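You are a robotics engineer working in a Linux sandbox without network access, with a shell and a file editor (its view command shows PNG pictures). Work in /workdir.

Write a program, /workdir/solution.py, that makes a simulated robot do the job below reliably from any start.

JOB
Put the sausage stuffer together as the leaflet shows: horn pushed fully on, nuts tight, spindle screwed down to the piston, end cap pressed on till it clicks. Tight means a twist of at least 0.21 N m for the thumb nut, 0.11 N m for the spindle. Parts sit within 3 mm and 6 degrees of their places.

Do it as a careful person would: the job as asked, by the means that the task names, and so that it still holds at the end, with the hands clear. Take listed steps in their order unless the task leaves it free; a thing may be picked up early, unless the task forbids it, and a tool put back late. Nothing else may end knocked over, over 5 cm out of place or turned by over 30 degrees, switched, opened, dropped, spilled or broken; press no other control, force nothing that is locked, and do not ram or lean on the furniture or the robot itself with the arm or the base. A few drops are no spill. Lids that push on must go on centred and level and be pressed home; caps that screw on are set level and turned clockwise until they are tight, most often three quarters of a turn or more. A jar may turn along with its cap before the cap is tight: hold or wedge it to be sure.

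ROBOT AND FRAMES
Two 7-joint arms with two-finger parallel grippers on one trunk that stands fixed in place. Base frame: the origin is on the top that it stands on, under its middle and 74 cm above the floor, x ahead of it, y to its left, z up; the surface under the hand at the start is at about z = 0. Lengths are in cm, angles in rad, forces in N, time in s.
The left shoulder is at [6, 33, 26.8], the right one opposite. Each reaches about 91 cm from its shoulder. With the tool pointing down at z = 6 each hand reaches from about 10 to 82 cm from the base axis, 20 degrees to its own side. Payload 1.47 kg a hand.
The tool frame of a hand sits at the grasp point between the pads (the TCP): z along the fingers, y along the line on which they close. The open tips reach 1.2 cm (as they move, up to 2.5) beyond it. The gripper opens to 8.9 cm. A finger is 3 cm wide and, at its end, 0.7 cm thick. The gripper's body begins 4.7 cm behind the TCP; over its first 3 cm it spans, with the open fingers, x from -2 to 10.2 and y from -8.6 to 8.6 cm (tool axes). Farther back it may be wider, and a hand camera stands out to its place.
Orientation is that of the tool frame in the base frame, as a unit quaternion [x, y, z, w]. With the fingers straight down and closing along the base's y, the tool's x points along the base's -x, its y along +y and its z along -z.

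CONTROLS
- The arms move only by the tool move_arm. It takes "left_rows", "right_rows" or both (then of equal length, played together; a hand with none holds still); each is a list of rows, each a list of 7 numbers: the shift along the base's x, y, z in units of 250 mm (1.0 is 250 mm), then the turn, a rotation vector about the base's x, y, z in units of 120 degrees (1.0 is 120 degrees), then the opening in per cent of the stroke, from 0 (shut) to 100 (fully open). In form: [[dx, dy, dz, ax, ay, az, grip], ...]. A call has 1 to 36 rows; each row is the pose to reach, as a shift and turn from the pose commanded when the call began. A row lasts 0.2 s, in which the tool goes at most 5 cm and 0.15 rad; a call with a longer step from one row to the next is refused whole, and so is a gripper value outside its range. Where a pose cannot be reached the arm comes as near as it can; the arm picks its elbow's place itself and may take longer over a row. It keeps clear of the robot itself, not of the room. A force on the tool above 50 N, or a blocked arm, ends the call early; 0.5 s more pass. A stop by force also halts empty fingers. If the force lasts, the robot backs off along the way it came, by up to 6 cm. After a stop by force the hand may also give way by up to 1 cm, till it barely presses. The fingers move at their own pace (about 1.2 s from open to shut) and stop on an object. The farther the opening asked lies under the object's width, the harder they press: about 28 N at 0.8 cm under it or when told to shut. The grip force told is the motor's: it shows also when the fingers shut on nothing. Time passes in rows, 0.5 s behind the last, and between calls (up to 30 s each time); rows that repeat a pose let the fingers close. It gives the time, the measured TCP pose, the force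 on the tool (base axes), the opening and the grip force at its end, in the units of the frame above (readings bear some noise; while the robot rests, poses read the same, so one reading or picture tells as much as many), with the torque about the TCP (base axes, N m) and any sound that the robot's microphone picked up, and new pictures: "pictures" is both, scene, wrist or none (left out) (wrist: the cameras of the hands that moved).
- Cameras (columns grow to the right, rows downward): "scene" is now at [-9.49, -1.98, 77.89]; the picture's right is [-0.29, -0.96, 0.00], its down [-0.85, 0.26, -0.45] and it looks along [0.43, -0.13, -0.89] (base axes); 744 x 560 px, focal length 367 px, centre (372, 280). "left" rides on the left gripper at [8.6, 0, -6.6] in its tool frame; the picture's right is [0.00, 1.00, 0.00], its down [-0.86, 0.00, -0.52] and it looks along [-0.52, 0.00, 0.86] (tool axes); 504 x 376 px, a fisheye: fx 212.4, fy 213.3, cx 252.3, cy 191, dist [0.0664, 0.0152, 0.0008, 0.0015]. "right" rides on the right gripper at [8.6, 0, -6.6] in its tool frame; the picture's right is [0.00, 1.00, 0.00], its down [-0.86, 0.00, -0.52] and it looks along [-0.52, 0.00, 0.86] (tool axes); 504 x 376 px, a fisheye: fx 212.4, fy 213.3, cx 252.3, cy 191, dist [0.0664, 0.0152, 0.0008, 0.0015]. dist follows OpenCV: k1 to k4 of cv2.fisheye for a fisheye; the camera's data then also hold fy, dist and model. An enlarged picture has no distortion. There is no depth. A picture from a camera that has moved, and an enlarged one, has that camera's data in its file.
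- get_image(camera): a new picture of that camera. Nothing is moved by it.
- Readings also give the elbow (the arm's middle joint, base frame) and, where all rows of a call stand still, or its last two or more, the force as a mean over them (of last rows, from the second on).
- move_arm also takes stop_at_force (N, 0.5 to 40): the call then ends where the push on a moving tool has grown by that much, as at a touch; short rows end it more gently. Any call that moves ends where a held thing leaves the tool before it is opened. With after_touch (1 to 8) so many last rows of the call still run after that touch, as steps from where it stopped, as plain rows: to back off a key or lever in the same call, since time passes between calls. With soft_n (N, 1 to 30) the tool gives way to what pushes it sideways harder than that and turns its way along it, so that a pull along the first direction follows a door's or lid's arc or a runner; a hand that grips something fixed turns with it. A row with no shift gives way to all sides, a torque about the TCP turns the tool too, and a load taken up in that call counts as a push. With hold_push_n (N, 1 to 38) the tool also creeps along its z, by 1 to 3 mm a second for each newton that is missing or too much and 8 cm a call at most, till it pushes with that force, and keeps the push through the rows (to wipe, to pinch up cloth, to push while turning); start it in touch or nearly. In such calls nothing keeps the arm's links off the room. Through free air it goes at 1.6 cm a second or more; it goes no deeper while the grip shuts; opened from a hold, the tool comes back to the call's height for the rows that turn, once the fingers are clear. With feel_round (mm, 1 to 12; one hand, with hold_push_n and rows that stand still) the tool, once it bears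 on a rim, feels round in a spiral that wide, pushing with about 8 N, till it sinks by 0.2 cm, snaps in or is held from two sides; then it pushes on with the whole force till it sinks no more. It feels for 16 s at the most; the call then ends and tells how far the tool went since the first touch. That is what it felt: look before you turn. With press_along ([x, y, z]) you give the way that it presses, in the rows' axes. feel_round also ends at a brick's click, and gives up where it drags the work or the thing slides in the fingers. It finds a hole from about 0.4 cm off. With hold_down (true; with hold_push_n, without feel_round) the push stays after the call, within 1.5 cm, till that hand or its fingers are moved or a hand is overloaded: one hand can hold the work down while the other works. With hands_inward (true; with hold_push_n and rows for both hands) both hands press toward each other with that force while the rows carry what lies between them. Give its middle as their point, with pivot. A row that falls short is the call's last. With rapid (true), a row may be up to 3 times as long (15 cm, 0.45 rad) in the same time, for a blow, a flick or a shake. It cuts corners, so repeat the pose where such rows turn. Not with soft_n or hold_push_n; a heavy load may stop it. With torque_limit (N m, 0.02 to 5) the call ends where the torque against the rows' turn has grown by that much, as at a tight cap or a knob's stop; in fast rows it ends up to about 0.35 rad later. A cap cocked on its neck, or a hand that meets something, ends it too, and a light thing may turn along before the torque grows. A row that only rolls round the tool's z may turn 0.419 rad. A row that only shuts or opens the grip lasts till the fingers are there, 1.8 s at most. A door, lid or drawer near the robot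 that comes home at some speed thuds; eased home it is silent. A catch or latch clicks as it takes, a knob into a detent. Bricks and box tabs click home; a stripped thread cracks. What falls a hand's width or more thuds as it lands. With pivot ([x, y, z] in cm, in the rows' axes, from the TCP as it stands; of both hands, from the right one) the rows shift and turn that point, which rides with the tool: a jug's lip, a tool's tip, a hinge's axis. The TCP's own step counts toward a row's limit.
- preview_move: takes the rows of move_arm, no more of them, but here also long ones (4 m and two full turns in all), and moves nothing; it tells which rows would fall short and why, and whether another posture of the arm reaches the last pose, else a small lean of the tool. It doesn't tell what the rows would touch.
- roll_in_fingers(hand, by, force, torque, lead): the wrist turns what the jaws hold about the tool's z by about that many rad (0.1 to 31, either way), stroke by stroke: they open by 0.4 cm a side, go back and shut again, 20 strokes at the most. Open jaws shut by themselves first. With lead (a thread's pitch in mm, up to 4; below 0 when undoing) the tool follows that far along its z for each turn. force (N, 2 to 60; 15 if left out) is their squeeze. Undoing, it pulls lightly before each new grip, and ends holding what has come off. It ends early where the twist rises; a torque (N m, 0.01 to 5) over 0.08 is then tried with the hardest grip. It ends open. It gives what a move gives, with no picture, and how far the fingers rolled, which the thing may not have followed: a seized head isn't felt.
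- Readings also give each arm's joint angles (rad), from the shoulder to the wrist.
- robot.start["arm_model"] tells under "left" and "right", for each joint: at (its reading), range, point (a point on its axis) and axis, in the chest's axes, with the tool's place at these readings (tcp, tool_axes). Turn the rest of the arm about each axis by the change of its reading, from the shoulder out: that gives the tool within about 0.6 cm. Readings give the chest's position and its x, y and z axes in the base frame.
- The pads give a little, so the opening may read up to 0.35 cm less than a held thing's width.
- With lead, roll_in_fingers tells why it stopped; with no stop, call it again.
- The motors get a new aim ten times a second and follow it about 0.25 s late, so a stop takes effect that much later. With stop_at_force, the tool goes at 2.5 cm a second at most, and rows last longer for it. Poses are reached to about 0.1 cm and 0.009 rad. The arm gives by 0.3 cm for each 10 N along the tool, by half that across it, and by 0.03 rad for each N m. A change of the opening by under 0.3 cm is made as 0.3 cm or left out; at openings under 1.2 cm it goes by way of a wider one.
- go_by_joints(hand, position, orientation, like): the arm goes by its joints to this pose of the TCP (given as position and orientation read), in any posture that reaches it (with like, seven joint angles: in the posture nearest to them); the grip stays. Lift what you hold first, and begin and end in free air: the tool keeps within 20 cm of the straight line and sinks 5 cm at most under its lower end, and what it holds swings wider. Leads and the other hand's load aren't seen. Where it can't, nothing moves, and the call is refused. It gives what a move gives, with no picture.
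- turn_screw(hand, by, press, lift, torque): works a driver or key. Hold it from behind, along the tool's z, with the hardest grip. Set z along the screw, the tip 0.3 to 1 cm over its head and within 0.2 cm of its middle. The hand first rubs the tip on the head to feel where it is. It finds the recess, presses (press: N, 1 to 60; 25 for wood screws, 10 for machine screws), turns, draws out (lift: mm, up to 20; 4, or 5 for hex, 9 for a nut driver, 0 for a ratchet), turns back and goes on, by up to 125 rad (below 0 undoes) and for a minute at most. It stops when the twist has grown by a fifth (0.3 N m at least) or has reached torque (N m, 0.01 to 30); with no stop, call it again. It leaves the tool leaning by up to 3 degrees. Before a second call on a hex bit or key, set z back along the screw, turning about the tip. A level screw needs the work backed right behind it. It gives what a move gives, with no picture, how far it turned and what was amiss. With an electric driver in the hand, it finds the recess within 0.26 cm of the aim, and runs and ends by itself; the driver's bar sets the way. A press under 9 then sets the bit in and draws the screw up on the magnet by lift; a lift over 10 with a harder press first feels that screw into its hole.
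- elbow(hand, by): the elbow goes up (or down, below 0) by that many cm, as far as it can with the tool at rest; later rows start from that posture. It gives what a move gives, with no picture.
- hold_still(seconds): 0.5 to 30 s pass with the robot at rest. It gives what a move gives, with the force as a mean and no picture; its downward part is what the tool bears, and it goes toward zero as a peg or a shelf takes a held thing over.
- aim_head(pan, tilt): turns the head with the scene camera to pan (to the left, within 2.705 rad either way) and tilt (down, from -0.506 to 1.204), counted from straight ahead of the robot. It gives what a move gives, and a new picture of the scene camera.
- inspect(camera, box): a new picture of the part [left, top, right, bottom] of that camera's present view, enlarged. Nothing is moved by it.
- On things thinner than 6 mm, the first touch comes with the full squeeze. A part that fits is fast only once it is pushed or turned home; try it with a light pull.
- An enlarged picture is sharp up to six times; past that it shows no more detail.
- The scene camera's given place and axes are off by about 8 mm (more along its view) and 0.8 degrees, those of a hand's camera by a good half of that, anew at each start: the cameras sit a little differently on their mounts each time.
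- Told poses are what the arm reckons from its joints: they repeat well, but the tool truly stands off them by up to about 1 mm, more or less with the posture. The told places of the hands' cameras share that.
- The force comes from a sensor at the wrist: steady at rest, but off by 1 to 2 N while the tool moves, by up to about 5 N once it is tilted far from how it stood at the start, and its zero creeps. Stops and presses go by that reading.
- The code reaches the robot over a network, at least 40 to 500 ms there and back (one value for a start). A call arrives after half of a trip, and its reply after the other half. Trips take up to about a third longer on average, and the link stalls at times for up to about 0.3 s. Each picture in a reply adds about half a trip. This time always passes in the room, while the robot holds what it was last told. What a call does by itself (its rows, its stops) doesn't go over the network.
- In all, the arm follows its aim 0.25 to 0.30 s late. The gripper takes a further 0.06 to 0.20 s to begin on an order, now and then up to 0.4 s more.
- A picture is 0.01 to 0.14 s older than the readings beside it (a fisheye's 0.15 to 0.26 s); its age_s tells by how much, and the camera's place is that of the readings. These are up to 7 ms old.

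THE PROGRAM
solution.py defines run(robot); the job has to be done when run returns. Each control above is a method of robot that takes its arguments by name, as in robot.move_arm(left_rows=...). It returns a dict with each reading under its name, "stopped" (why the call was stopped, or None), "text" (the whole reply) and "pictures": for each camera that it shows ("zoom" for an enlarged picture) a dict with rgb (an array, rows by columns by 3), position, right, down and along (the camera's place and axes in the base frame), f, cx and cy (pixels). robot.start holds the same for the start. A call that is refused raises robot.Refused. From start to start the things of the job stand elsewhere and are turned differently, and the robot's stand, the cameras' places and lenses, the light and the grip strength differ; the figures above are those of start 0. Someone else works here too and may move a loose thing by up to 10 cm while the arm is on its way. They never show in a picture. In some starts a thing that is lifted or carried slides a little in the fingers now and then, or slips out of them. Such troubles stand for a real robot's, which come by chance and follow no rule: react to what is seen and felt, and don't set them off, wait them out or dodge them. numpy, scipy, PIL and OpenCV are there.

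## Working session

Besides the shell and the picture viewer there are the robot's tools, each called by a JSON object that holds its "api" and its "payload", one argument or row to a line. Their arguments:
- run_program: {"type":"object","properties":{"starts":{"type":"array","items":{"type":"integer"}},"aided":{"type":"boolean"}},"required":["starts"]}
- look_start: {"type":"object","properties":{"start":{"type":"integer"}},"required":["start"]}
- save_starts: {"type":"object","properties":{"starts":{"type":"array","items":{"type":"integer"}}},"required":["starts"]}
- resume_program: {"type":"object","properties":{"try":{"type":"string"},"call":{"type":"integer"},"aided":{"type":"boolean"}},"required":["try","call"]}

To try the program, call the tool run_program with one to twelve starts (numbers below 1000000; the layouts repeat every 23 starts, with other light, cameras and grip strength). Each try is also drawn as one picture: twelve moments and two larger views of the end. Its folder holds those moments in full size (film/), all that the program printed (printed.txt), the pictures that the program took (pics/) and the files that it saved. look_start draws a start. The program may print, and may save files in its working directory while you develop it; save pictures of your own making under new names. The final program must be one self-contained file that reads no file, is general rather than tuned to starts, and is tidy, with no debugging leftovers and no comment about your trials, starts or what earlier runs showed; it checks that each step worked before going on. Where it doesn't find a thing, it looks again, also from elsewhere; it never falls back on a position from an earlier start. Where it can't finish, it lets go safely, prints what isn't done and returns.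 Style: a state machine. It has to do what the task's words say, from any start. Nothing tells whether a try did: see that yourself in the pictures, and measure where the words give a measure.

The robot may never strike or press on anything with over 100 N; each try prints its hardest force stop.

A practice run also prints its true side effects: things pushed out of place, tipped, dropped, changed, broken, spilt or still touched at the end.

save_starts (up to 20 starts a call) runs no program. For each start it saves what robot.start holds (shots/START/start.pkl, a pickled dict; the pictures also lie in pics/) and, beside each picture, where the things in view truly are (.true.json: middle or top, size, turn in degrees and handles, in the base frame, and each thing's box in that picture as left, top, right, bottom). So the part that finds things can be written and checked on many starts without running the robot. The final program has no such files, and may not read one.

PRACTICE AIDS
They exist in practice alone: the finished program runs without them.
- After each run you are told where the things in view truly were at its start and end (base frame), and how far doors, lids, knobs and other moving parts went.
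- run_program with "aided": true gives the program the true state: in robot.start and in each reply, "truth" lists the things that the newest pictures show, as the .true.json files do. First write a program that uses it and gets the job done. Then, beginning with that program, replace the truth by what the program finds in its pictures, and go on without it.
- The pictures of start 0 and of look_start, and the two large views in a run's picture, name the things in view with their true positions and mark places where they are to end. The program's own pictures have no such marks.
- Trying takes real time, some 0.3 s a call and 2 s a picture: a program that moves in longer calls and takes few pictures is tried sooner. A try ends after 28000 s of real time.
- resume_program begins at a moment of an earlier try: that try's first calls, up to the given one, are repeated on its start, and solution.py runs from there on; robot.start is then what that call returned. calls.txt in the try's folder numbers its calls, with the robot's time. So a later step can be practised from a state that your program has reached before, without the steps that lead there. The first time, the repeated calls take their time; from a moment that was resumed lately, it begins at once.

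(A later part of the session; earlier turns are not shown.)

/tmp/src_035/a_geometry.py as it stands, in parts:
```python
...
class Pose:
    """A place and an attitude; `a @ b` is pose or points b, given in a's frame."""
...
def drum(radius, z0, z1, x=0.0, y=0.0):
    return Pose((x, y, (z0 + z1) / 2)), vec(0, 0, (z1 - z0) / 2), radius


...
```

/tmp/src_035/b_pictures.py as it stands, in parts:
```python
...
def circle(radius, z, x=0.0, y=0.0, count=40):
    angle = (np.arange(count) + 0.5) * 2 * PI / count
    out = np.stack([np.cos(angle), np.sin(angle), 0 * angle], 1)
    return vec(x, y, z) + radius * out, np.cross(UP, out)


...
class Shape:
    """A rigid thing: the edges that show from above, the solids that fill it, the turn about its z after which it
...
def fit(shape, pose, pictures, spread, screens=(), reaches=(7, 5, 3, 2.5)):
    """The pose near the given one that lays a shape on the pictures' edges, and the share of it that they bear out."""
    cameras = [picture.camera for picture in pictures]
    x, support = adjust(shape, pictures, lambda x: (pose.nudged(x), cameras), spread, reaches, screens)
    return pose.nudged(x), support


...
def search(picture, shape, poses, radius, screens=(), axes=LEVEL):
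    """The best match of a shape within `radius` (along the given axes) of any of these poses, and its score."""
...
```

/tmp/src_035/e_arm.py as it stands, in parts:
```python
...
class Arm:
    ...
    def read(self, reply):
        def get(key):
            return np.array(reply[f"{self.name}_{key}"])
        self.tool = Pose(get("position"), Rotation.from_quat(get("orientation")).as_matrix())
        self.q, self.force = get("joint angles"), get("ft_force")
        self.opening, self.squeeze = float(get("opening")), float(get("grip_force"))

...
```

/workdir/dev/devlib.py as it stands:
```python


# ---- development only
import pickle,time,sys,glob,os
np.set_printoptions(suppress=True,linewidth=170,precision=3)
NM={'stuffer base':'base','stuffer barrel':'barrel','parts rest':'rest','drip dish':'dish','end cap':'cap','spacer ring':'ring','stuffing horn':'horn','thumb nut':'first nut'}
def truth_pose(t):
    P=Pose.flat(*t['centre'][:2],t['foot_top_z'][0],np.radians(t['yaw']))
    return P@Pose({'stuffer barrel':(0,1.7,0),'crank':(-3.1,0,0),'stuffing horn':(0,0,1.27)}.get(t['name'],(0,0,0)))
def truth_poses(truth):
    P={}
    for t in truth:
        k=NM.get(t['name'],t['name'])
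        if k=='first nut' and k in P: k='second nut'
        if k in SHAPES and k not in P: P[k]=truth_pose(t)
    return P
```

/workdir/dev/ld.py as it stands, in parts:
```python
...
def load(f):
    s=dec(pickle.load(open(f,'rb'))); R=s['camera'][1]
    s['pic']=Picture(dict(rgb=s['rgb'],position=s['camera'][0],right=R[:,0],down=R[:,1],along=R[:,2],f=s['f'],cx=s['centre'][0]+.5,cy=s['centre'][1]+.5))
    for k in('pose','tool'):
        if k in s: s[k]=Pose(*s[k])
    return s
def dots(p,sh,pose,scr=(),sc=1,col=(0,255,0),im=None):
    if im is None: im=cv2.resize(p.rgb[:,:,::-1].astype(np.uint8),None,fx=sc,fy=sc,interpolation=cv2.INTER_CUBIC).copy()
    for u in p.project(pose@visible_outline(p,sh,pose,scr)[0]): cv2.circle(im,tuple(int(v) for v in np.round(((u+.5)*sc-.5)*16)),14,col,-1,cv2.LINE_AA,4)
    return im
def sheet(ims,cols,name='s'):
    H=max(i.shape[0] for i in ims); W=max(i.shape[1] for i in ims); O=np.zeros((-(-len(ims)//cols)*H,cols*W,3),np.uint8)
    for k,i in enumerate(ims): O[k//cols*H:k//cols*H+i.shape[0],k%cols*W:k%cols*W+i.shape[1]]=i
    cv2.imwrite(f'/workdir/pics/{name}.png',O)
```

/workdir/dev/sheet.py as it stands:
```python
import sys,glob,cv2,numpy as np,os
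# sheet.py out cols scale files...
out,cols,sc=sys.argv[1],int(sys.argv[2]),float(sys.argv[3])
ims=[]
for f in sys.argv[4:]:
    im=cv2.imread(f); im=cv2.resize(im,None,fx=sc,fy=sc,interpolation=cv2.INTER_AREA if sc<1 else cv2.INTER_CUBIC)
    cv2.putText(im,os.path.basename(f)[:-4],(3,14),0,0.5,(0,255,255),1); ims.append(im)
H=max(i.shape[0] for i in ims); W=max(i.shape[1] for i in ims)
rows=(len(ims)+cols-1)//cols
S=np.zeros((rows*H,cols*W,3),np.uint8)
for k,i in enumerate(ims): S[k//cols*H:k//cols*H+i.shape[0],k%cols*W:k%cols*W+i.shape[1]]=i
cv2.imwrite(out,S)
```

View /workdir/pics/s.png

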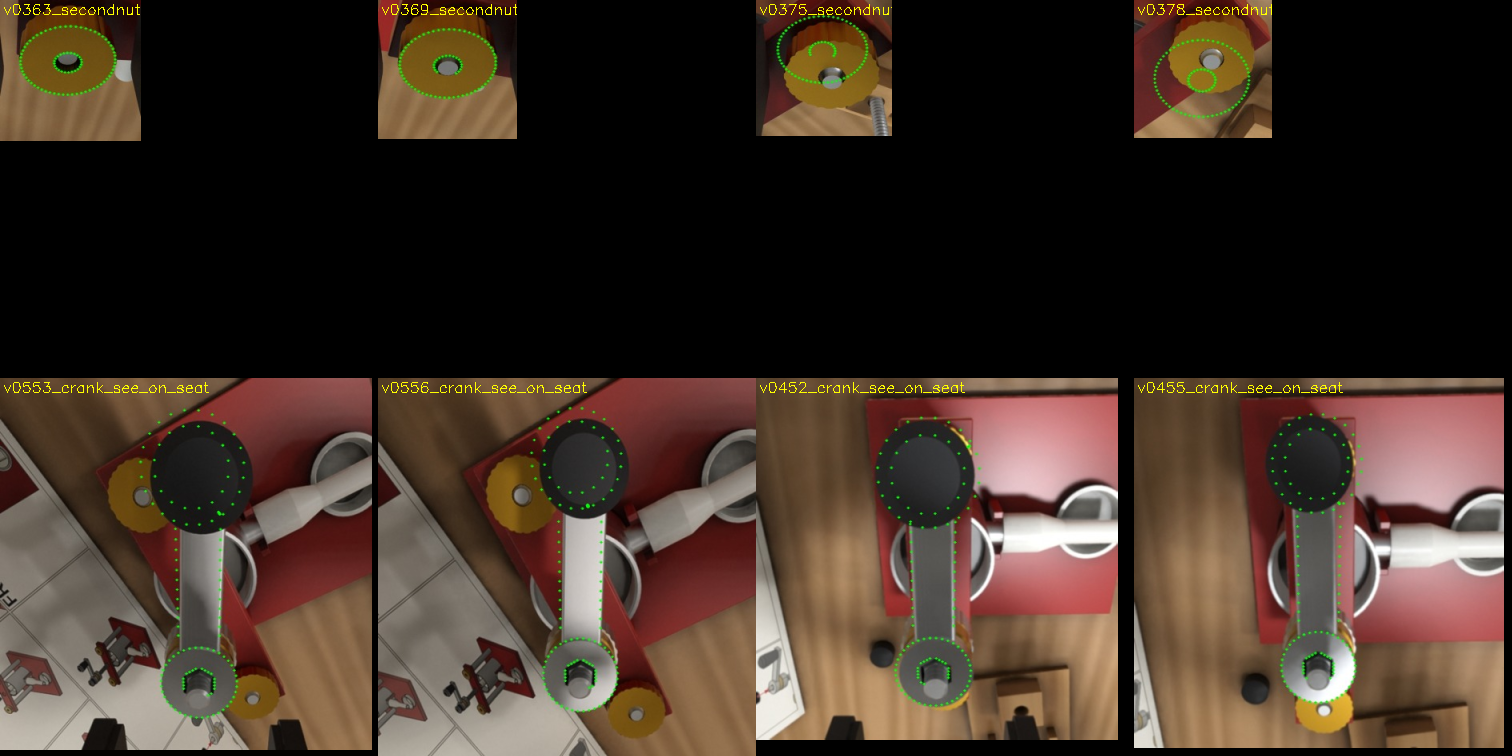

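```bash
cd /workdir; echo ---138; awk '/crank approach/{f=1} f' runs/035_start138/log.txt | grep -v "seek\|recover\| hunt \(left\|right\)" | cut -c1-180 | head -50; echo ---143; awk '/first nut approach/{f=1} f' runs/035_start143/log.txt | grep -v "seek\|recover\| hunt \(left\|right\)" | cut -c1-180 | head -60
```

```text
---138
#561 t=1319 real=1665 crank approach left
   #568 see_lying sup 0.79 d [0.06 0.14 0.  ] [0. 0. 0.] at [21.   21.41  0.  ] 0.0
#568 t=1330 real=1672 crank take right
   #569 move_arm right stop_at_force=8.0 ->  [20.94 21.5   6.09] F [-0.1, 0.1, -0.2] M [-0.01, -0.01, -0.01] open 3.73 0.1
   #570 see_lying sup 0.80 d [0.02 0.03 0.  ] [0. 0. 0.] at [21.02 21.44  0.  ] 0.0
   #571 move_arm right stop_at_force=8.0 ->  [20.98 21.43  2.71] F [0.0, 0.1, -0.5] M [-0.01, 0.0, -0.01] open 3.73 0.1
   #573 move_arm right  ->  row 7 (right hand): the held thing left the tool [20.98 21.37 15.68] F [0.0, 0.1, -0.6] M [-0.01, 0.0, -0.01] open 0.0 12.1
   TROUBLE the fingers don't hold it (they are 0.0 cm apart)
#575 t=1346 real=1683 crank approach right
   #579 see_lying sup 0.06 d [-1.47 -0.2   0.  ] [ 0.   0.  -6.2] at [19.55 21.24  0.  ] -6.2
   TROUBLE it isn't where it was
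   #585 hunt found {} lost ['crank']
#585 t=1357 real=1692 crank survey right
   #595 survey found {'crank': (15.9, 23.3, 1.3, 37, 89)} lost []
#595 t=1365 real=1706 crank approach right
   #600 see_lying sup 0.48 d [0.33 0.16 0.  ] [0. 0. 1.] at [16.26 23.42  1.3 ] 1.0
   TROUBLE it isn't where it was
   #608 hunt found {} lost ['crank']
#608 t=1394 real=1724 crank survey right
   #617 survey found {'crank': (15.9, 23.3, 1.3, 37, 89)} lost []
#617 t=1398 real=1736 crank approach right
   #622 see_lying sup 0.52 d [0.33 0.08 0.  ] [0.  0.  1.3] at [16.27 23.35  1.3 ] 1.3
#622 t=1412 real=1745 crank take right
   #623 move_arm right stop_at_force=8.0 ->  [25.39 22.24  5.85] F [-0.1, -0.2, -0.1] M [0.04, 0.02, -0.02] open 3.67 0.1
   #624 see_lying sup 0.39 d [-0.1   0.18  0.  ] [ 0.   0.  -0.9] at [16.17 23.53  1.3 ] -0.9
   TROUBLE it isn't where it was
   #631 hunt found {} lost ['crank']
#631 t=1428 real=1757 crank survey right
   #640 survey found {'crank': (15.9, 23.3, 1.3, 37, 89)} lost []
#640 t=1434 real=1769 crank approach right
   #645 see_lying sup 0.68 d [0.19 0.37 0.  ] [ 0.   0.  -0.1] at [16.12 23.63  1.3 ] -0.1
#645 t=1449 real=1779 crank take left
   #646 move_arm left stop_at_force=8.0 ->  [24.8  22.8   6.49] F [0.0, -1.2, 0.2] M [0.13, -0.02, -0.05] open 3.65 0.2
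   #647 see_lying sup 0.43 d [0.03 0.03 0.  ] [ 0.   0.  -0.6] at [16.15 23.66  1.3 ] -0.6
   TROUBLE it isn't where it was
   #657 hunt found {} lost ['crank']
#657 t=1470 real=1795 crank survey left
   #666 survey found {'crank': (15.9, 23.3, 1.3, 37, 89)} lost []
#666 t=1475 real=1809 crank approach left
   #672 see_lying sup 0.46 d [0.17 0.26 0.  ] [0.  0.  0.8] at [16.11 23.53  1.3 ] 0.8
   TROUBLE it isn't where it was
#672 t=1490 real=1818 crank give_up left
#672 t=1490 real=1818 crank unload left
#674 t=1493 real=1820 crank finish left
---143
#465 t=900 real=904 first nut approach left
   #474 see_lying sup 0.85 d [ 0.37 -0.36  0.  ] [0. 0. 0.] at [ 14.   -25.69   0.  ] 0.0
#474 t=920 real=918 first nut take left
   #475 move_arm left stop_at_force=8.0 ->  [ 15.55 -24.13   6.19] F [-0.7, -0.1, 0.8] M [0.04, -0.14, 0.02] open 4.56 0.1
   #476 see_lying sup 0.82 d [-0.   -0.01  0.  ] [0. 0. 0.] at [ 14.  -25.7   0. ] 0.0
   #477 move_arm left stop_at_force=8.0 ->  [ 14.32 -25.42   3.24] F [-0.6, 0.2, 0.3] M [-0.03, -0.08, 0.03] open 4.56 0.1
#479 t=934 real=927 first nut carry left
#479 t=934 real=927 first nut set_down left
   #482 go_by_joints left position=[26.76 -6.16 16.24] like=[ 1.18  0.35  0.    1.77 -0.18  1.49 -0.33] orientation=[ 0.69 -0.69 -0.17 -0.17] -> stopped (left hand): the held thing
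   TROUBLE the left arm was stopped (left hand): the held thing left the tool; the commanded pose is now the measured one
   #488 hunt found {'first nut': (39.2, -6.8, 0.0, 0, 0)} lost ['second nut']
#488 t=950 real=942 first nut survey left
   #498 survey found {} lost ['second nut']
   #504 hunt found {} lost ['second nut']
   #509 hunt found {} lost ['second nut']
   #514 hunt found {'second nut': (9.6, -1.3, 0.0, 0, 0)} lost []
#514 t=991 real=971 first nut approach left
   #518 see_lying sup 0.51 d [0.   0.22 0.  ] [0. 0. 0.] at [39.2  -6.62  0.  ] 0.0
#518 t=999 real=976 first nut take right
   #519 move_arm right stop_at_force=8.0 ->  [39.31 -6.64  6.27] F [-0.4, -0.3, 0.4] M [0.06, -0.08, -0.01] open 4.37 0.1
   #520 see_lying sup 0.37 d [-0.15 -0.02  0.  ] [0. 0. 0.] at [39.05 -6.64  0.  ] 0.0
   TROUBLE it isn't where it was
   #526 hunt found {'first nut': (39.3, -6.5, 0.0, 0, 0)} lost []
#526 t=1016 real=987 first nut approach right
   #533 see_lying sup 0.49 d [-0.15 -0.14  0.  ] [0. 0. 0.] at [39.18 -6.69  0.  ] 0.0
   TROUBLE it isn't where it was
   #539 hunt found {'first nut': (39.3, -6.6, 0.0, 0, 0)} lost []
#539 t=1043 real=1005 first nut approach left
   #543 see_lying sup 0.52 d [-0.07 -0.03  0.  ] [0. 0. 0.] at [39.24 -6.67  0.  ] 0.0
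#543 t=1050 real=1009 first nut take left
   #544 move_arm left stop_at_force=8.0 ->  [39.23 -6.63  6.26] F [-1.4, -0.3, 0.4] M [0.04, -0.2, -0.01] open 4.44 0.0
   #545 see_lying sup 0.40 d [-0.23 -0.02  0.  ] [0. 0. 0.] at [39.01 -6.7   0.  ] 0.0
   TROUBLE it isn't where it was
   #551 hunt found {'first nut': (39.3, -6.7, 0.0, 0, 0)} lost []
#551 t=1066 real=1020 first nut approach left
   #558 see_lying sup 0.50 d [-0.11  0.06  0.  ] [0. 0. 0.] at [39.18 -6.6   0.  ] 0.0
   TROUBLE it isn't where it was
   #564 hunt found {'first nut': (39.3, -6.5, 0.0, 0, 0)} lost []
#564 t=1091 real=1038 first nut approach right
   #568 see_lying sup 0.51 d [-0.12 -0.07  0.  ] [0. 0. 0.] at [39.2  -6.61  0.  ] 0.0
#568 t=1098 real=1044 first nut take right
   #569 move_arm right stop_at_force=8.0 ->  [39.16 -6.63  6.29] F [-0.5, -0.1, 0.3] M [0.04, -0.08, 0.01] open 4.39 0.0
   #570 see_lying sup 0.43 d [-0.24 -0.07  0.  ] [0. 0. 0.] at [38.96 -6.68  0.  ] 0.0
   TROUBLE it isn't where it was
#570 t=1104 real=1048 first nut give_up right
#570 t=1104 real=1048 first nut unload right
#572 t=1109 real=1050 first nut finish right
```

```bash
cd /workdir; echo ---139; awk '/first nut approach/{f=1} f' runs/035_start139/log.txt | grep -v "seek\|recover\| hunt \(left\|right\)" | cut -c1-180 | head -30; echo ---142; awk '/horn approach/{f=1} f' runs/035_start142/log.txt | grep -v "seek\| hunt \(left\|right\)" | cut -c1-200 | head -50
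```

```text
---139
#418 t=649 real=824 first nut approach right
   #423 see_lying sup 0.92 d [ 0.08 -0.01  0.  ] [0. 0. 0.] at [ 38.32 -52.72   0.  ] 0.0
#423 t=654 real=828 first nut take right
   #424 move_arm right stop_at_force=8.0 ->  [ 38.26 -52.73   6.27] F [0.2, -0.2, 0.4] M [0.03, 0.03, 0.01] open 4.56 0.0
   #425 see_lying sup 0.94 d [0.04 0.02 0.  ] [0. 0. 0.] at [ 38.36 -52.7    0.  ] 0.0
   #426 move_arm right stop_at_force=8.0 ->  [ 38.35 -52.67   2.76] F [0.3, 0.1, 0.2] M [-0.01, 0.04, 0.0] open 4.56 0.0
#428 t=665 real=836 first nut carry right
   #429 go_by_joints right position=[ 39.38 -36.39  19.71] like=[-0.09 -0.43 -0.01  2.55 -0.01  1.02  2.02] orientation=[-0.49  0.87 -0.    0.  ] -> stopped (right hand): the held 
   TROUBLE the right arm was stopped (right hand): the held thing left the tool; the commanded pose is now the measured one
   #435 hunt found {} lost ['first nut']
#435 t=673 real=843 first nut survey right
   #443 survey found {} lost ['first nut']
   #448 hunt found {} lost ['first nut']
   #454 hunt found {} lost ['first nut']
   #460 hunt found {} lost ['first nut']
   #465 hunt found {} lost ['first nut']
   #472 hunt found {} lost ['first nut']
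   #478 hunt found {} lost ['first nut']
   #483 hunt found {} lost ['first nut']
#483 t=731 real=888 first nut survey right
   #493 survey found {} lost ['first nut']
   #498 hunt found {} lost ['first nut']
   #504 hunt found {} lost ['first nut']
   #509 hunt found {} lost ['first nut']
   #516 hunt found {'first nut': (46.0, -3.4, 1.5, -14, 89)} lost []
#516 t=767 real=916 first nut approach right
   TROUBLE neither hand can take it
#517 t=770 real=919 first nut approach right
   TROUBLE neither hand can take it
#518 t=772 real=920 first nut approach right
---142
#116 t=164 real=266 horn approach left
   #123 see_lying sup 0.95 d [-0.31  0.12  0.  ] [0.  0.  0.9] at [34.33 27.43  2.67] 0.9
#123 t=176 real=275 horn take left
   #124 move_arm left stop_at_force=8.0 ->  [34.28 27.4   7.64] F [-0.1, 0.3, 0.4] M [-0.05, 0.0, 0.0] open 8.88 0.1
   #125 see_lying sup 0.94 d [ 0.02 -0.01  0.  ] [0.  0.  0.1] at [34.35 27.42  2.67] 0.1
   #126 move_arm left stop_at_force=8.0 ->  [34.35 27.38  4.13] F [-0.2, 0.2, 0.4] M [-0.03, -0.03, 0.01] open 8.88 0.1
   #128 move_arm left  ->  row 7 (left hand): the held thing left the tool [34.37 27.39 15.23] F [-0.3, 0.1, 0.4] M [-0.01, -0.04, 0.0] open 3.92 1.7
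   TROUBLE the fingers don't hold it (they are 3.9 cm apart)
#128 t=188 real=286 horn recover left
#130 t=192 real=287 horn approach left
   #135 see_lying sup 0.97 d [ 0.13 -0.07  0.  ] [ 0.   0.  -0.9] at [34.48 27.35  2.67] -0.9
#135 t=196 real=295 horn take left
   #136 move_arm left stop_at_force=8.0 ->  [34.47 27.32  7.61] F [-0.1, 0.4, 0.4] M [-0.06, -0.01, 0.0] open 8.88 0.1
   #137 see_lying sup 0.94 d [0.01 0.03 0.  ] [ 0.   0.  -0.1] at [34.49 27.38  2.67] -0.1
   #138 move_arm left stop_at_force=8.0 ->  [34.52 27.39  4.2 ] F [-0.2, 0.3, 0.4] M [-0.05, -0.03, 0.0] open 8.88 0.1
#140 t=208 real=306 horn carry left
#140 t=208 real=306 horn set_down left
   #146 see_load sup 0.70 d [-0.01  0.05  0.05] [-0.1 -0.   0.3] at [ 30.84 -15.81  14.57] 2.1
   #147 move_arm left stop_at_force=8.0 ->  [ 30.88 -15.72   4.71] F [0.1, 0.2, 0.4] M [-0.04, 0.02, 0.01] open 8.2 23.2
   #148 move_arm left stop_at_force=3.0 ->  row 13 (left hand): force [ 30.84 -15.74   2.59] F [0.0, 0.6, 1.1] M [0.0, 0.02, 0.0] open 8.2 22.6
#150 t=233 real=348 horn approach left
   #156 see_lying sup 0.95 d [0.19 0.01 0.  ] [0.  0.  1.7] at [ 31.03 -15.9    1.14] 1.7
#156 t=244 real=365 horn take left
   #157 move_arm left stop_at_force=8.0 ->  [ 31.04 -15.83   6.4 ] F [-0.1, 0.0, 0.8] M [0.04, 0.0, 0.01] open 4.04 0.1
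   #158 see_lying sup 0.96 d [ 0.03 -0.03  0.  ] [0. 0. 0.] at [ 31.06 -15.92   1.14] 0.0
   #159 move_arm left stop_at_force=8.0 ->  [ 31.05 -17.07   3.09] F [0.2, 0.1, 0.6] M [0.0, 0.03, -0.01] open 4.04 0.2
#161 t=256 real=374 horn carry left
   #163 go_by_joints left position=[26.25 -9.05 17.46] like=[ 1.13 -0.06 -0.02  2.33  0.04  0.69  0.8 ] orientation=[ 0.99 -0.14  0.04  0.08] -> stopped (left hand): the held thing left the tool [26.5
   TROUBLE the left arm was stopped (left hand): the held thing left the tool; the commanded pose is now the measured one
#163 t=260 real=379 horn recover left
   #170 hunt found {'horn': (23.6, -10.4, 0.0, 63, 0)} lost []
#170 t=268 real=386 horn approach left
   TROUBLE neither hand can take it
#170 t=268 real=387 horn recover left
#172 t=273 real=389 horn approach left
   TROUBLE neither hand can take it
#172 t=273 real=390 horn recover left
#174 t=276 real=392 horn approach left
   TROUBLE neither hand can take it
#174 t=276 real=392 horn recover left
#175 t=278 real=393 horn approach left
   TROUBLE neither hand can take it
#175 t=278 real=395 horn give_up left
#175 t=278 real=395 horn unload left
#176 t=279 real=395 horn finish left
```

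```bash
cd /workdir; python dev/sheet.py pics/s.png 5 0.7 runs/035_start138/v0{585,600,608,622,624,645,647,672}* runs/035_start143/v0{518,520}* runs/035_start139/v0{435,516}* runs/035_start142/v0170* 
```

```text
(no output)
```

View /workdir/pics/s.png

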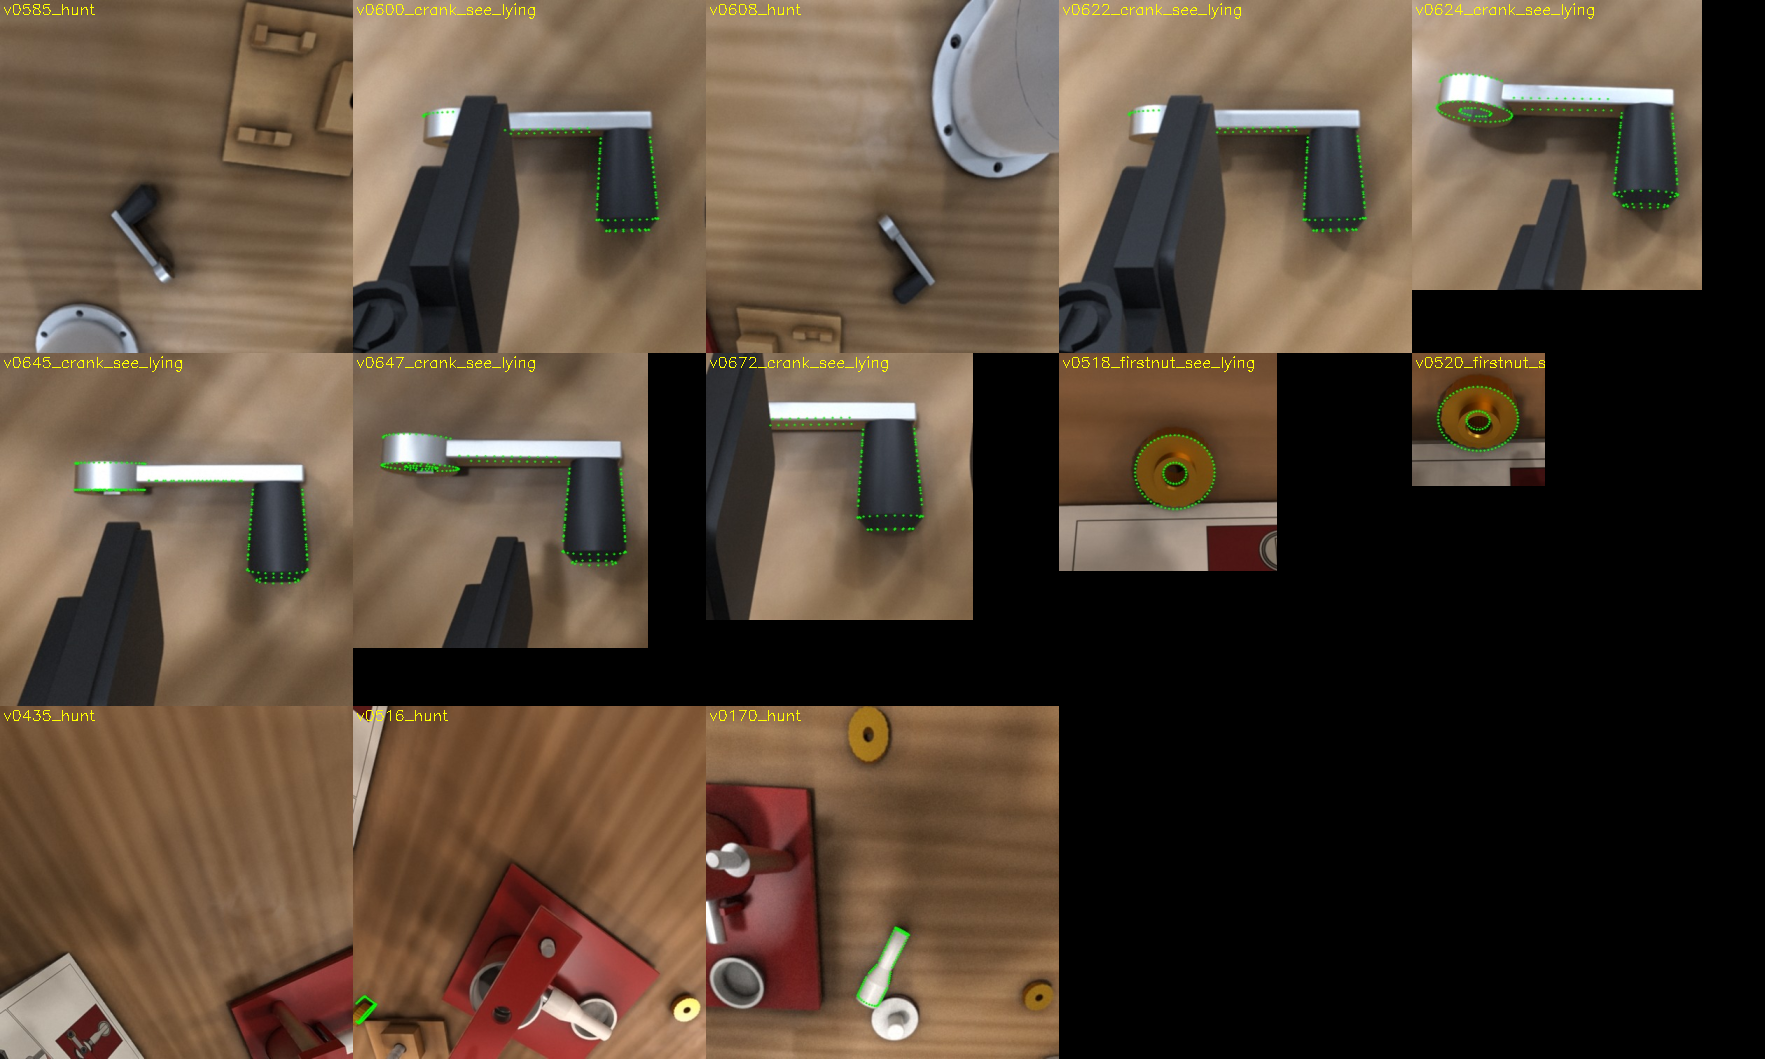

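```bash
cd /workdir; grep -H "left the tool\|left the$\|the held thing\|the held $" runs/03[0-5]*/log.txt | grep -v TROUBLE | sed 's/runs\///; s/\/log.txt//; s/like=.*->//; s/(left hand)//; s/(right hand)//' | cut -c1-170; sed -n 425,432p runs/035_start139/calls.txt | cut -c1-250; echo; sed -n 478,484p runs/035_start143/calls.txt | cut -c1-250; grep -H -B1 "roll_in" runs/035_start14[4-7]/log.txt | grep -v "^--" | awk '{print}' | sed 's/.*-> *//' | cut -c1-70 | sed 's/the twist at the wrist rose to the torque asked for//; s/ F .*//' | paste - - | head -30
```

```text
030_start100:   #56 move_arm left  ->  row 7 : the held thing left the tool [ 17.48 -14.39  16.31] F [-0.1, -0.3, 0.0] M [0.03, -0.01, 0.0] open 4.61 0.1
033_start115:   #142 move_arm right  ->  row 3 : the held thing left the tool [24.88 -6.55  7.93] F [0.4, -0.1, 0.2] M [0.01, 0.07, 0.0] open 0.0 22.5
033_start120:   #246 go_by_joints left position=[ 16.53 -14.71  22.24]  stopped : the held thing left the tool [ 16.49 -14.76  22.37] F [0.4, -0.2, -0.3] M [0.01, 0.05, 0
034_start126:   #243 move_arm right  ->  row 5 : the held thing left the tool [ 45.63 -62.58  12.84] F [0.2, -0.4, 0.0] M [0.07, 0.02, 0.0] open 0.0 21.4
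034_start126:   #261 go_by_joints right position=[ 39.84 -15.29  21.73]  stopped : the held thing left the tool [44.12 -6.   24.99] F [3.4, -4.6, -0.4] M [0.48, 0.34, 0.0
034_start126:   #300 move_arm right  ->  row 5 : the held thing left the tool [ 40.21 -40.38  10.09] F [0.3, -0.2, -0.3] M [0.03, 0.05, 0.01] open 0.0 16.2
034_start126:   #430 move_arm right  ->  row 5 : the held thing left the tool [28.21 -1.76 18.41] F [0.2, -0.3, -0.9] M [0.05, 0.03, 0.02] open 0.0 22.1
034_start127:   #105 move_arm left stop_at_force=8.0 soft_n=1.5 ->  row 14 : the held thing left the tool [34.47  4.19 13.64] F [0.3, -0.1, -0.3] M [0.0, 0.05, -0.01] ope
034_start130:   #305 move_arm right  ->  row 5 : the held thing left the tool [ 42.3  -38.56  10.05] F [0.7, -0.2, -0.2] M [0.02, 0.11, -0.01] open 0.0 16.4
034_start130:   #436 move_arm left  ->  row 5 : the held thing left the tool [20.12  8.85 18.44] F [-1.4, -0.6, 0.7] M [0.1, -0.2, -0.01] open 0.0 14.6
035_start138:   #328 move_arm right  ->  row 7 : the held thing left the tool [ 34.17 -23.09  18.38] F [0.2, 0.2, -0.2] M [-0.03, 0.01, -0.03] open 0.0 16.8 heard: thud
035_start138:   #391 move_arm right  ->  row 6 : the held thing left the tool [ 46.55 -11.83  13.44] F [0.2, 0.1, -0.3] M [-0.03, 0.02, -0.02] open 0.0 17.0
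035_start138:   #573 move_arm right  ->  row 7 : the held thing left the tool [20.98 21.37 15.68] F [0.0, 0.1, -0.6] M [-0.01, 0.0, -0.01] open 0.0 12.1
035_start139:   #429 go_by_joints right position=[ 39.38 -36.39  19.71]  stopped : the held thing left the tool [ 39.58 -37.1   19.53] F [0.0, -0.5, 0.2] M [0.07, -0.01, 
035_start142:   #128 move_arm left  ->  row 7 : the held thing left the tool [34.37 27.39 15.23] F [-0.3, 0.1, 0.4] M [-0.01, -0.04, 0.0] open 3.92 1.7
035_start142:   #163 go_by_joints left position=[26.25 -9.05 17.46]  stopped : the held thing left the tool [26.55 -9.62 17.48] F [-0.2, 0.4, 0.3] M [-0.05, -0.01, 0.0] o
035_start143:   #482 go_by_joints left position=[26.76 -6.16 16.24]  stopped : the held thing left the tool [24.82 -6.27 19.54] F [-1.1, 0.3, -0.2] M [-0.02, -0.17, -0.07
425 659.2 s inspect
426 661.6 s move_arm
427 663.0 s move_arm
428 665.0 s move_arm
429 666.7 s go_by_joints
430 668.3 s move_arm
431 669.5 s move_arm
432 671.3 s move_arm

478 938.7 s go_by_joints
479 940.8 s go_by_joints
480 942.8 s move_arm
481 944.4 s move_arm
482 946.8 s move_arm
483 948.6 s go_by_joints
484 950.2 s hold_still
[35.22 -1.51 17.63]	[35.18 -1.47 17.2 ]
[35.13 -1.58 17.25]	[35.19 -1.48 16.89]
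[35.2  -1.46 16.97]	 [35.2  -1.45 16.98
[35.62 10.09 17.67]	[35.54 10.11 17.22]
[35.63 10.02 17.27]	[35.59 10.1  17.07]
[35.63 10.03 16.95]	 [35.6  10.1  16.71
[35.48  4.27 22.34]	[35.46  4.27 22.01]
[35.48  4.26 21.89]	[35.46  4.28 21.58]
[35.47  4.19 21.46]	 [35.46  4.35 21.28
[34.66  6.93 17.73]	[34.67  7.01 17.33]
[34.6   6.89 17.31]	[34.66  7.   16.99]
[34.67  6.93 16.96]	 [34.65  7.02 16.76
[33.2  18.49 17.82]	[33.19 18.6  17.22]
[33.2  18.5  17.24]	[33.16 18.63 16.75]
[33.18 18.59 16.92]	[33.15 18.53 16.71]
[33.18 18.54 17.05]	 [33.15 18.55 17.03
[34.01 12.76 22.35]	[33.93 12.85 21.7 ]
[33.97 12.82 21.7 ]	[33.92 12.83 21.12]
[33.99 12.8  21.37]	 [34.   12.85 21.28
[20.57  4.51 17.73]	[20.38  4.4  17.51]
[20.41  4.48 17.33]	[20.36  4.42 17.15]
[20.47  4.51 17.04]	[20.42  4.41 17.  ]
[20.49  4.49 16.99]	[20.56  4.36 16.79]
[20.43  4.49 16.88]	[20.63  4.2  16.69]
[20.41  4.54 16.99]	[20.46  4.41 16.95]
[20.39  4.41 17.01]	 [20.42  4.39 16.73
[20.79 16.01 17.75]	[20.72 15.97 17.63]
[20.78 16.08 17.39]	[20.76 15.99 17.33]
[20.78 16.05 17.05]	 [20.84 16.04 17.02
[20.68 10.3  22.38]	[20.63 10.14 21.91]
```

```bash
cd /workdir; cat dev/ld.py dev/rs.py dev/t22.py dev/ed.py; ls dev
```

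```text
import pickle,sys,time,glob
for f in sorted(glob.glob('/workdir/src/*.py'))+['/workdir/dev/devlib.py']: exec(compile(open(f).read(),f,'exec'))
def dec(v):
    if isinstance(v,tuple) and v and isinstance(v[0],str) and v[0]=='@Pose': return Pose(v[1],v[2])
    if isinstance(v,dict): return {k:dec(x) for k,x in v.items()}
    if isinstance(v,list): return [dec(x) for x in v]
    return v
def load(f):
    s=dec(pickle.load(open(f,'rb'))); R=s['camera'][1]
    s['pic']=Picture(dict(rgb=s['rgb'],position=s['camera'][0],right=R[:,0],down=R[:,1],along=R[:,2],f=s['f'],cx=s['centre'][0]+.5,cy=s['centre'][1]+.5))
    for k in('pose','tool'):
        if k in s: s[k]=Pose(*s[k])
    return s
def dots(p,sh,pose,scr=(),sc=1,col=(0,255,0),im=None):
    if im is None: im=cv2.resize(p.rgb[:,:,::-1].astype(np.uint8),None,fx=sc,fy=sc,interpolation=cv2.INTER_CUBIC).copy()
    for u in p.project(pose@visible_outline(p,sh,pose,scr)[0]): cv2.circle(im,tuple(int(v) for v in np.round(((u+.5)*sc-.5)*16)),14,col,-1,cv2.LINE_AA,4)
    return im
def sheet(ims,cols,name='s'):
    H=max(i.shape[0] for i in ims); W=max(i.shape[1] for i in ims); O=np.zeros((-(-len(ims)//cols)*H,cols*W,3),np.uint8)
    for k,i in enumerate(ims): O[k//cols*H:k//cols*H+i.shape[0],k%cols*W:k%cols*W+i.shape[1]]=i
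    cv2.imwrite(f'/workdir/pics/{name}.png',O)
"""restore(run_start, n) -> Job on a Mock robot, at that checkpoint"""
import sys; _a=sys.argv; sys.argv=['x']; __name__='lib'
exec(open('/workdir/dev/mock.py').read()); sys.argv=_a
GRIPS=[g for s in STEPS for g in (s.grip,)+s.spare]
_w=open('/workdir/dev/wrap.py').read(); exec(_w[_w.index('def dec('):_w.index('def fields')])
def restore(d,n,cls=Job):
    d=glob.glob(f'/workdir/runs/{d}*')[0]; r=Mock(0); r.start=pickle.load(open(d+'/start.pkl','rb')); r.r=dict(r.start); ck=pickle.load(open(f'{d}/ck{n:04d}.pkl','rb'))
    r.ch={h:Chain(r.start['arm_model'][h],np.array(r.start['chest position']),1 if h=='right' else -1) for h in HANDS}
    j=cls(r); c=j.cell; j.__dict__.update(dec(ck['job'],c)); j.scene.__dict__.update(dec(ck['scene'],c)); c.head,c.calls=ck['head'],ck['calls']; c.set_table(dec(ck['table'],c)); j.log=[]; r.width=lambda:j.grip.width
    for h,a in c.arms.items(): a.__dict__.update(dec(ck['arms'][h],c)); r.setq(h,a.q); r.r[h+'_opening']=a.opening; r.r[h+'_grip_force']=a.squeeze
    return j
"""t22.py run_start name : candidates of one shape in all hunt/survey pictures of a run that show it"""
exec(open('/workdir/dev/ld.py').read()); sys.path.insert(0,'/workdir/dev'); from truth import layout
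import resource
for d in sorted(glob.glob(f'/workdir/runs/{sys.argv[1]}*')):
  T=truth_poses(layout(int(d.split('start')[1])))
  for f in sorted(glob.glob(d+'/h0*.pkl'))[:8]+sorted(glob.glob(d+'/m0*.pkl'))[1:2]:
    s=load(f); p=s['pic']
    for k in sys.argv[2:]:
        sh=SHAPES[k]; P=T[k]
        if not p.inside(p.project(P@sh.bounds()),-20).all(): continue
        spots=level_grid(np.arange(-6,6,.5),np.arange(-6,6,.5)).reshape(-1,3)+P.p*vec(1,1,0); maps=colour_maps(p,P.p+level_grid(np.arange(-20,20,2.),np.arange(-20,20,2.)).reshape(-1,3))
        Q,sup=fit(sh,search(p,sh,[P],1)[0],[p],(.5,.5,0,0,0,.05))
        if sup<.3: continue
        print(f[-22:],k,'true sup %.2f'%sup,{c:coloured(p,maps,c,pts).mean().round(2).item() for c,pts in open_marks(sh,Q).items()},[('e%.1f/%.0f %.2f %.2f'%(np.linalg.norm(R.p-P.p),np.degrees(wrap(R.yaw-P.yaw)),a,colour_match(p,maps,sh,R,[]))) for R,a in sightings(p,maps,sh,spots,[]) if a>.45])
print(resource.getrusage(0).ru_maxrss//1000,'MB')
def sub(f,a,b):
    f='/workdir/'+f; s=open(f).read(); assert s.count(a)==1,(f,a,s.count(a)); open(f,'w').write(s.replace(a,b,1))
def between(f,a,b,new):
    f='/workdir/'+f; s=open(f).read(); i=s.index(a); j=s.index(b,i) if b else len(s); open(f,'w').write(s[:i]+new+s[j:])
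A,B,C,D,E,F,G=['src/'+x for x in 'a_geometry.py b_pictures.py c_parts.py d_kinematics.py e_arm.py f_scene.py g_job.py'.split()]
__pycache__
build.py
devlib.py
ed.py
kin_test.py
ld.py
md.py
measure.py
mock.py
mockall.sh
mount4.pkl
pk.py
rs.py
sheet.py
show_axes.py
show_balls.py
t1.py
t10.py
t11.py
t12.py
t13.py
t14.py
t15.py
t16.py
t17.py
t18.py
t19.py
t2.py
t20.py
t21.py
t22.py
t3.py
t4.py
t5.py
t6.py
t7.py
t8.py
t9.py
truth.py
wrap.py
x1.py
x2.py
x3.py
```

```bash
cd /workdir; grep "see_seat\|see_on_seat\|roll_in\|calib" runs/035_start137/log.txt | cut -c1-190; python dev/sheet.py pics/s.png 4 0.9 runs/035_start137/v03*see_seat* runs/035_start137/v035[0-9]*load*
```

```text
#11 t=7 real=31 dish calibrate 
   #16 calibrate sup 0.65 d [-0.52  0.58  0.32] [-0.1  0.7 -0. ] at [33.81 12.03  0.32] 2.2
   #20 calibrate sup 0.74 d [0.02 0.29 0.28] [ 0.6 -0.1  0. ] at [34.36 11.76  0.28] 2.2
   #24 calibrate sup 0.73 d [-0.3  -0.17  0.28] [ 0.1 -0.6 -0. ] at [34.06 11.29  0.28] 2.2
   #28 calibrate sup 0.74 d [-0.84  0.06  0.34] [-0.6 -0.   0. ] at [33.51 11.5   0.34] 2.3
#29 t=32 real=56 dish calibrate left
   #37 calibrate sup 0.65 d [0.03 0.19 0.05] [0.5 0.  0.4] at [33.94 11.84  0.05] 2.6
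   #41 calibrate sup 0.70 d [ 0.43 -0.17  0.09] [-0.3 -0.5  0. ] at [34.34 11.49  0.09] 2.6
   #45 calibrate sup 0.73 d [ 0.11 -0.51  0.16] [-0.7  0.1 -0. ] at [34.04 11.14  0.16] 2.6
   #49 calibrate sup 0.73 d [-0.24 -0.18  0.08] [-0.   0.6 -0. ] at [33.68 11.46  0.08] 2.6
   #83 see_seat sup 0.70 d [0.12 0.11 0.  ] [ 0.   0.  -0.4] at [34.23  5.35  1.9 ] 62.2
   #92 see_on_seat sup 0.96 d [ 0.   -0.07 -0.08] [0. 0. 0.] at [34.3   5.32  0.93] 62.2
   #107 see_seat sup 0.70 d [-0.05 -0.01 -0.  ] [0.  0.  0.1] at [33.77 16.13  6.2 ] 2.3
   #115 see_on_seat sup 0.78 d [ 0.04 -0.01 -0.06] [0. 0. 0.] at [33.81 16.13  0.94] 2.3
   #172 see_seat sup 0.81 d [-0.06 -0.26  0.  ] [ 0.   0.  -0.6] at [34.13  5.38  5.2 ] 1.7
   #226 see_on_seat sup 0.88 d [-0.01  0.16  0.04] [0.  0.  0.5] at [34.05  7.84  5.24] 2.2
   #245 see_seat sup 0.74 d [-0.01  0.11 -0.01] [ 0.   0.  -0.4] at [33.75 15.97 11.  ] 31.3
   #253 see_on_seat sup 0.80 d [ 0.06 -0.04  0.05] [0. 0. 0.] at [33.83 15.96  7.85] 31.3
   #268 see_seat sup 0.82 d [ 0.    0.12 -0.01] [0.  0.  0.4] at [33.77 16.01 15.8 ] -177.4
   #277 see_on_seat sup 0.79 d [-0.01  0.04 -0.04] [0. 0. 0.] at [33.78 15.97 12.95] -177.4
   #311 see_seat sup 0.73 d [ 0.05  0.12 -0.  ] [0.  0.  0.1] at [39.54 16.41 15.79] 32.7
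   #320 roll_in_fingers left lead=1.25 torque=0.33 by=31.0 ->  [39.55 16.44 17.1 ] F [0.1, 0.4, 1.1] M [-0.05, 0.0, 0.0] open 4.4 0.2
   #322 see_on_seat sup 0.92 d [ 0.01 -0.01  0.17] [0. 0. 0.] at [39.56 16.4  14.53] 32.7
   #326 roll_in_fingers left lead=1.25 torque=0.33 by=24.68 ->  [39.51 16.44 17.02] F [0.2, 0.6, 0.9] M [-0.08, 0.02, -0.01] open 4.4 0.1
   #328 see_on_seat sup 0.91 d [ 0.   -0.01  0.05] [0. 0. 0.] at [39.55 16.4  14.26] 32.7
   #330 roll_in_fingers left lead=1.25 torque=0.33 by=10.83 -> the twist at the wrist rose to the torque asked for [39.53 16.39 16.85] F [0.2, 0.4, 1.2] M [-0.06, 0.03, -0.02] open 4.4 0.1
   #332 see_on_seat sup 0.90 d [ 0.02 -0.02  0.08] [0. 0. 0.] at [39.57 16.4  14.18] 32.7
   #335 see_on_seat sup 0.90 d [-0.   -0.04 -0.  ] [0. 0. 0.] at [39.56 16.38 14.19] 32.7
   #353 see_seat sup 0.66 d [0.02 0.02 0.  ] [ 0.   0.  -1.3] at [27.95 15.89 15.79] 31.4
   #361 roll_in_fingers left lead=1.25 torque=0.33 by=31.0 ->  [27.83 16.26 17.21] F [-0.2, 0.3, 1.1] M [-0.07, -0.03, -0.01] open 4.4 0.0
   #363 see_on_seat sup 0.63 d [-0.01  0.16 -0.08] [0. 0. 0.] at [27.86 16.02 14.37] 31.4
   #367 roll_in_fingers left lead=1.25 torque=0.33 by=16.54 ->  [27.82 16.28 16.69] F [0.1, 0.4, 1.0] M [-0.06, 0.02, -0.01] open 4.4 0.0
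   #369 see_on_seat sup 0.55 d [0.05 0.12 0.11] [0. 0. 0.] at [27.93 16.01 14.06] 31.4
   #373 roll_in_fingers left lead=1.25 torque=0.33 by=7.54 -> the twist at the wrist rose to the torque asked for [27.88 16.28 16.69] F [-0.1, 0.3, 0.9] M [-0.05, -0.02, -0.01] open 4.4 0.2
   #375 see_on_seat sup 0.18 d [-0.01 -0.   -0.67] [0. 0. 0.] at [27.95 15.88 13.27] 31.4
   #378 see_on_seat sup 0.14 d [ 0.02 -0.03  0.71] [0. 0. 0.] at [27.98 15.87 15.7 ] 31.4
```

View /workdir/pics/s.png

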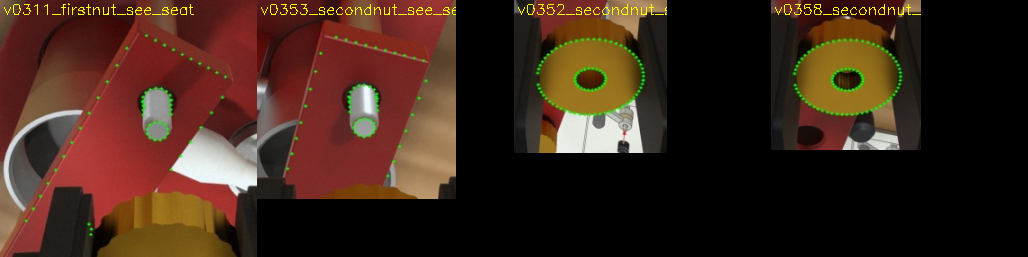

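```bash
cd /workdir; for s in 144 145 147 141; do awk '{if($4=="go_by_joints") printf "%.1f\n", $2-p; p=$2}' runs/035_start$s/calls.txt | sort -n | awk '{a[NR]=$1} END{print a[1],a[2],a[3],a[int(NR/4)],a[int(NR/2)],a[int(3*NR/4)],a[NR],NR}';  awk '{if($4=="hold_still") printf "%.1f\n", $2-p; p=$2}' runs/035_start$s/calls.txt | sort -n | head -1; done
cat > dev/t23.py <<'E'
exec(open('/workdir/dev/ld.py').read())
ims=[]
for f,n in (('035_start143',520),('035_start143',545),('035_start143',570),('035_start143',543)):
    s=load(f'/workdir/runs/{f}/p{n:04d}.pkl'); p=s['pic']
    def mk(rb,zb): return Shape([circle(1.48,0,count=61),circle(1.48,zb,count=61),circle(rb,1.4,count=30),circle(rb,zb,count=30),circle(.427,1.4,count=24)],[drum(1.48,0,zb),drum(rb,0,1.4)])
    P=Pose((39.4,-6.7,0)); res=[]
    for rb in (.7,.75,.8,.85,.9):
        for zb in (.6,.7,.8,.9,1.):
            Q,sup=fit(mk(rb,zb),search(p,mk(rb,zb),[P],.5)[0],[p],(.5,.5,0,0,0,0)); res.append((round(sup,2),rb,zb,Q))
    res.sort(key=lambda r:-r[0]); print([r[:3] for r in res[:4]],res[0][3].p)
    sc=380/p.size[0]; ims+= [cv2.resize(p.rgb[:,:,::-1],None,fx=sc,fy=sc,interpolation=cv2.INTER_CUBIC),dots(p,mk(*res[0][1:3]),res[0][3],sc=sc)]
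sheet(ims[::2]+ims[1::2],4)
E
python dev/t23.py
```

```text
0.8 1.0 1.2 1.5 1.8 2.4 10.6 91
1.1
1.0 1.0 1.1 1.5 1.7 2.3 10.3 108
1.1
1.3 1.3 1.4 1.9 2.1 2.6 9.7 77
1.4
1.0 1.1 1.2 1.5 1.7 2.4 10.1 125
1.1
[(np.float32(0.7), 0.8, 0.9), (np.float32(0.58), 0.8, 1.0), (np.float32(0.55), 0.75, 0.9), (np.float32(0.55), 0.8, 0.8)] [39.352 -6.606  0.   ]
[(np.float32(0.69), 0.8, 0.9), (np.float32(0.57), 0.75, 1.0), (np.float32(0.57), 0.8, 1.0), (np.float32(0.54), 0.75, 0.9)] [39.381 -6.671  0.   ]
[(np.float32(0.7), 0.8, 0.9), (np.float32(0.57), 0.75, 1.0), (np.float32(0.57), 0.8, 1.0), (np.float32(0.56), 0.75, 0.9)] [39.327 -6.62   0.   ]
[(np.float32(0.67), 0.8, 0.9), (np.float32(0.6), 0.8, 1.0), (np.float32(0.59), 0.8, 0.8), (np.float32(0.57), 0.75, 1.0)] [39.384 -6.682  0.   ]
```

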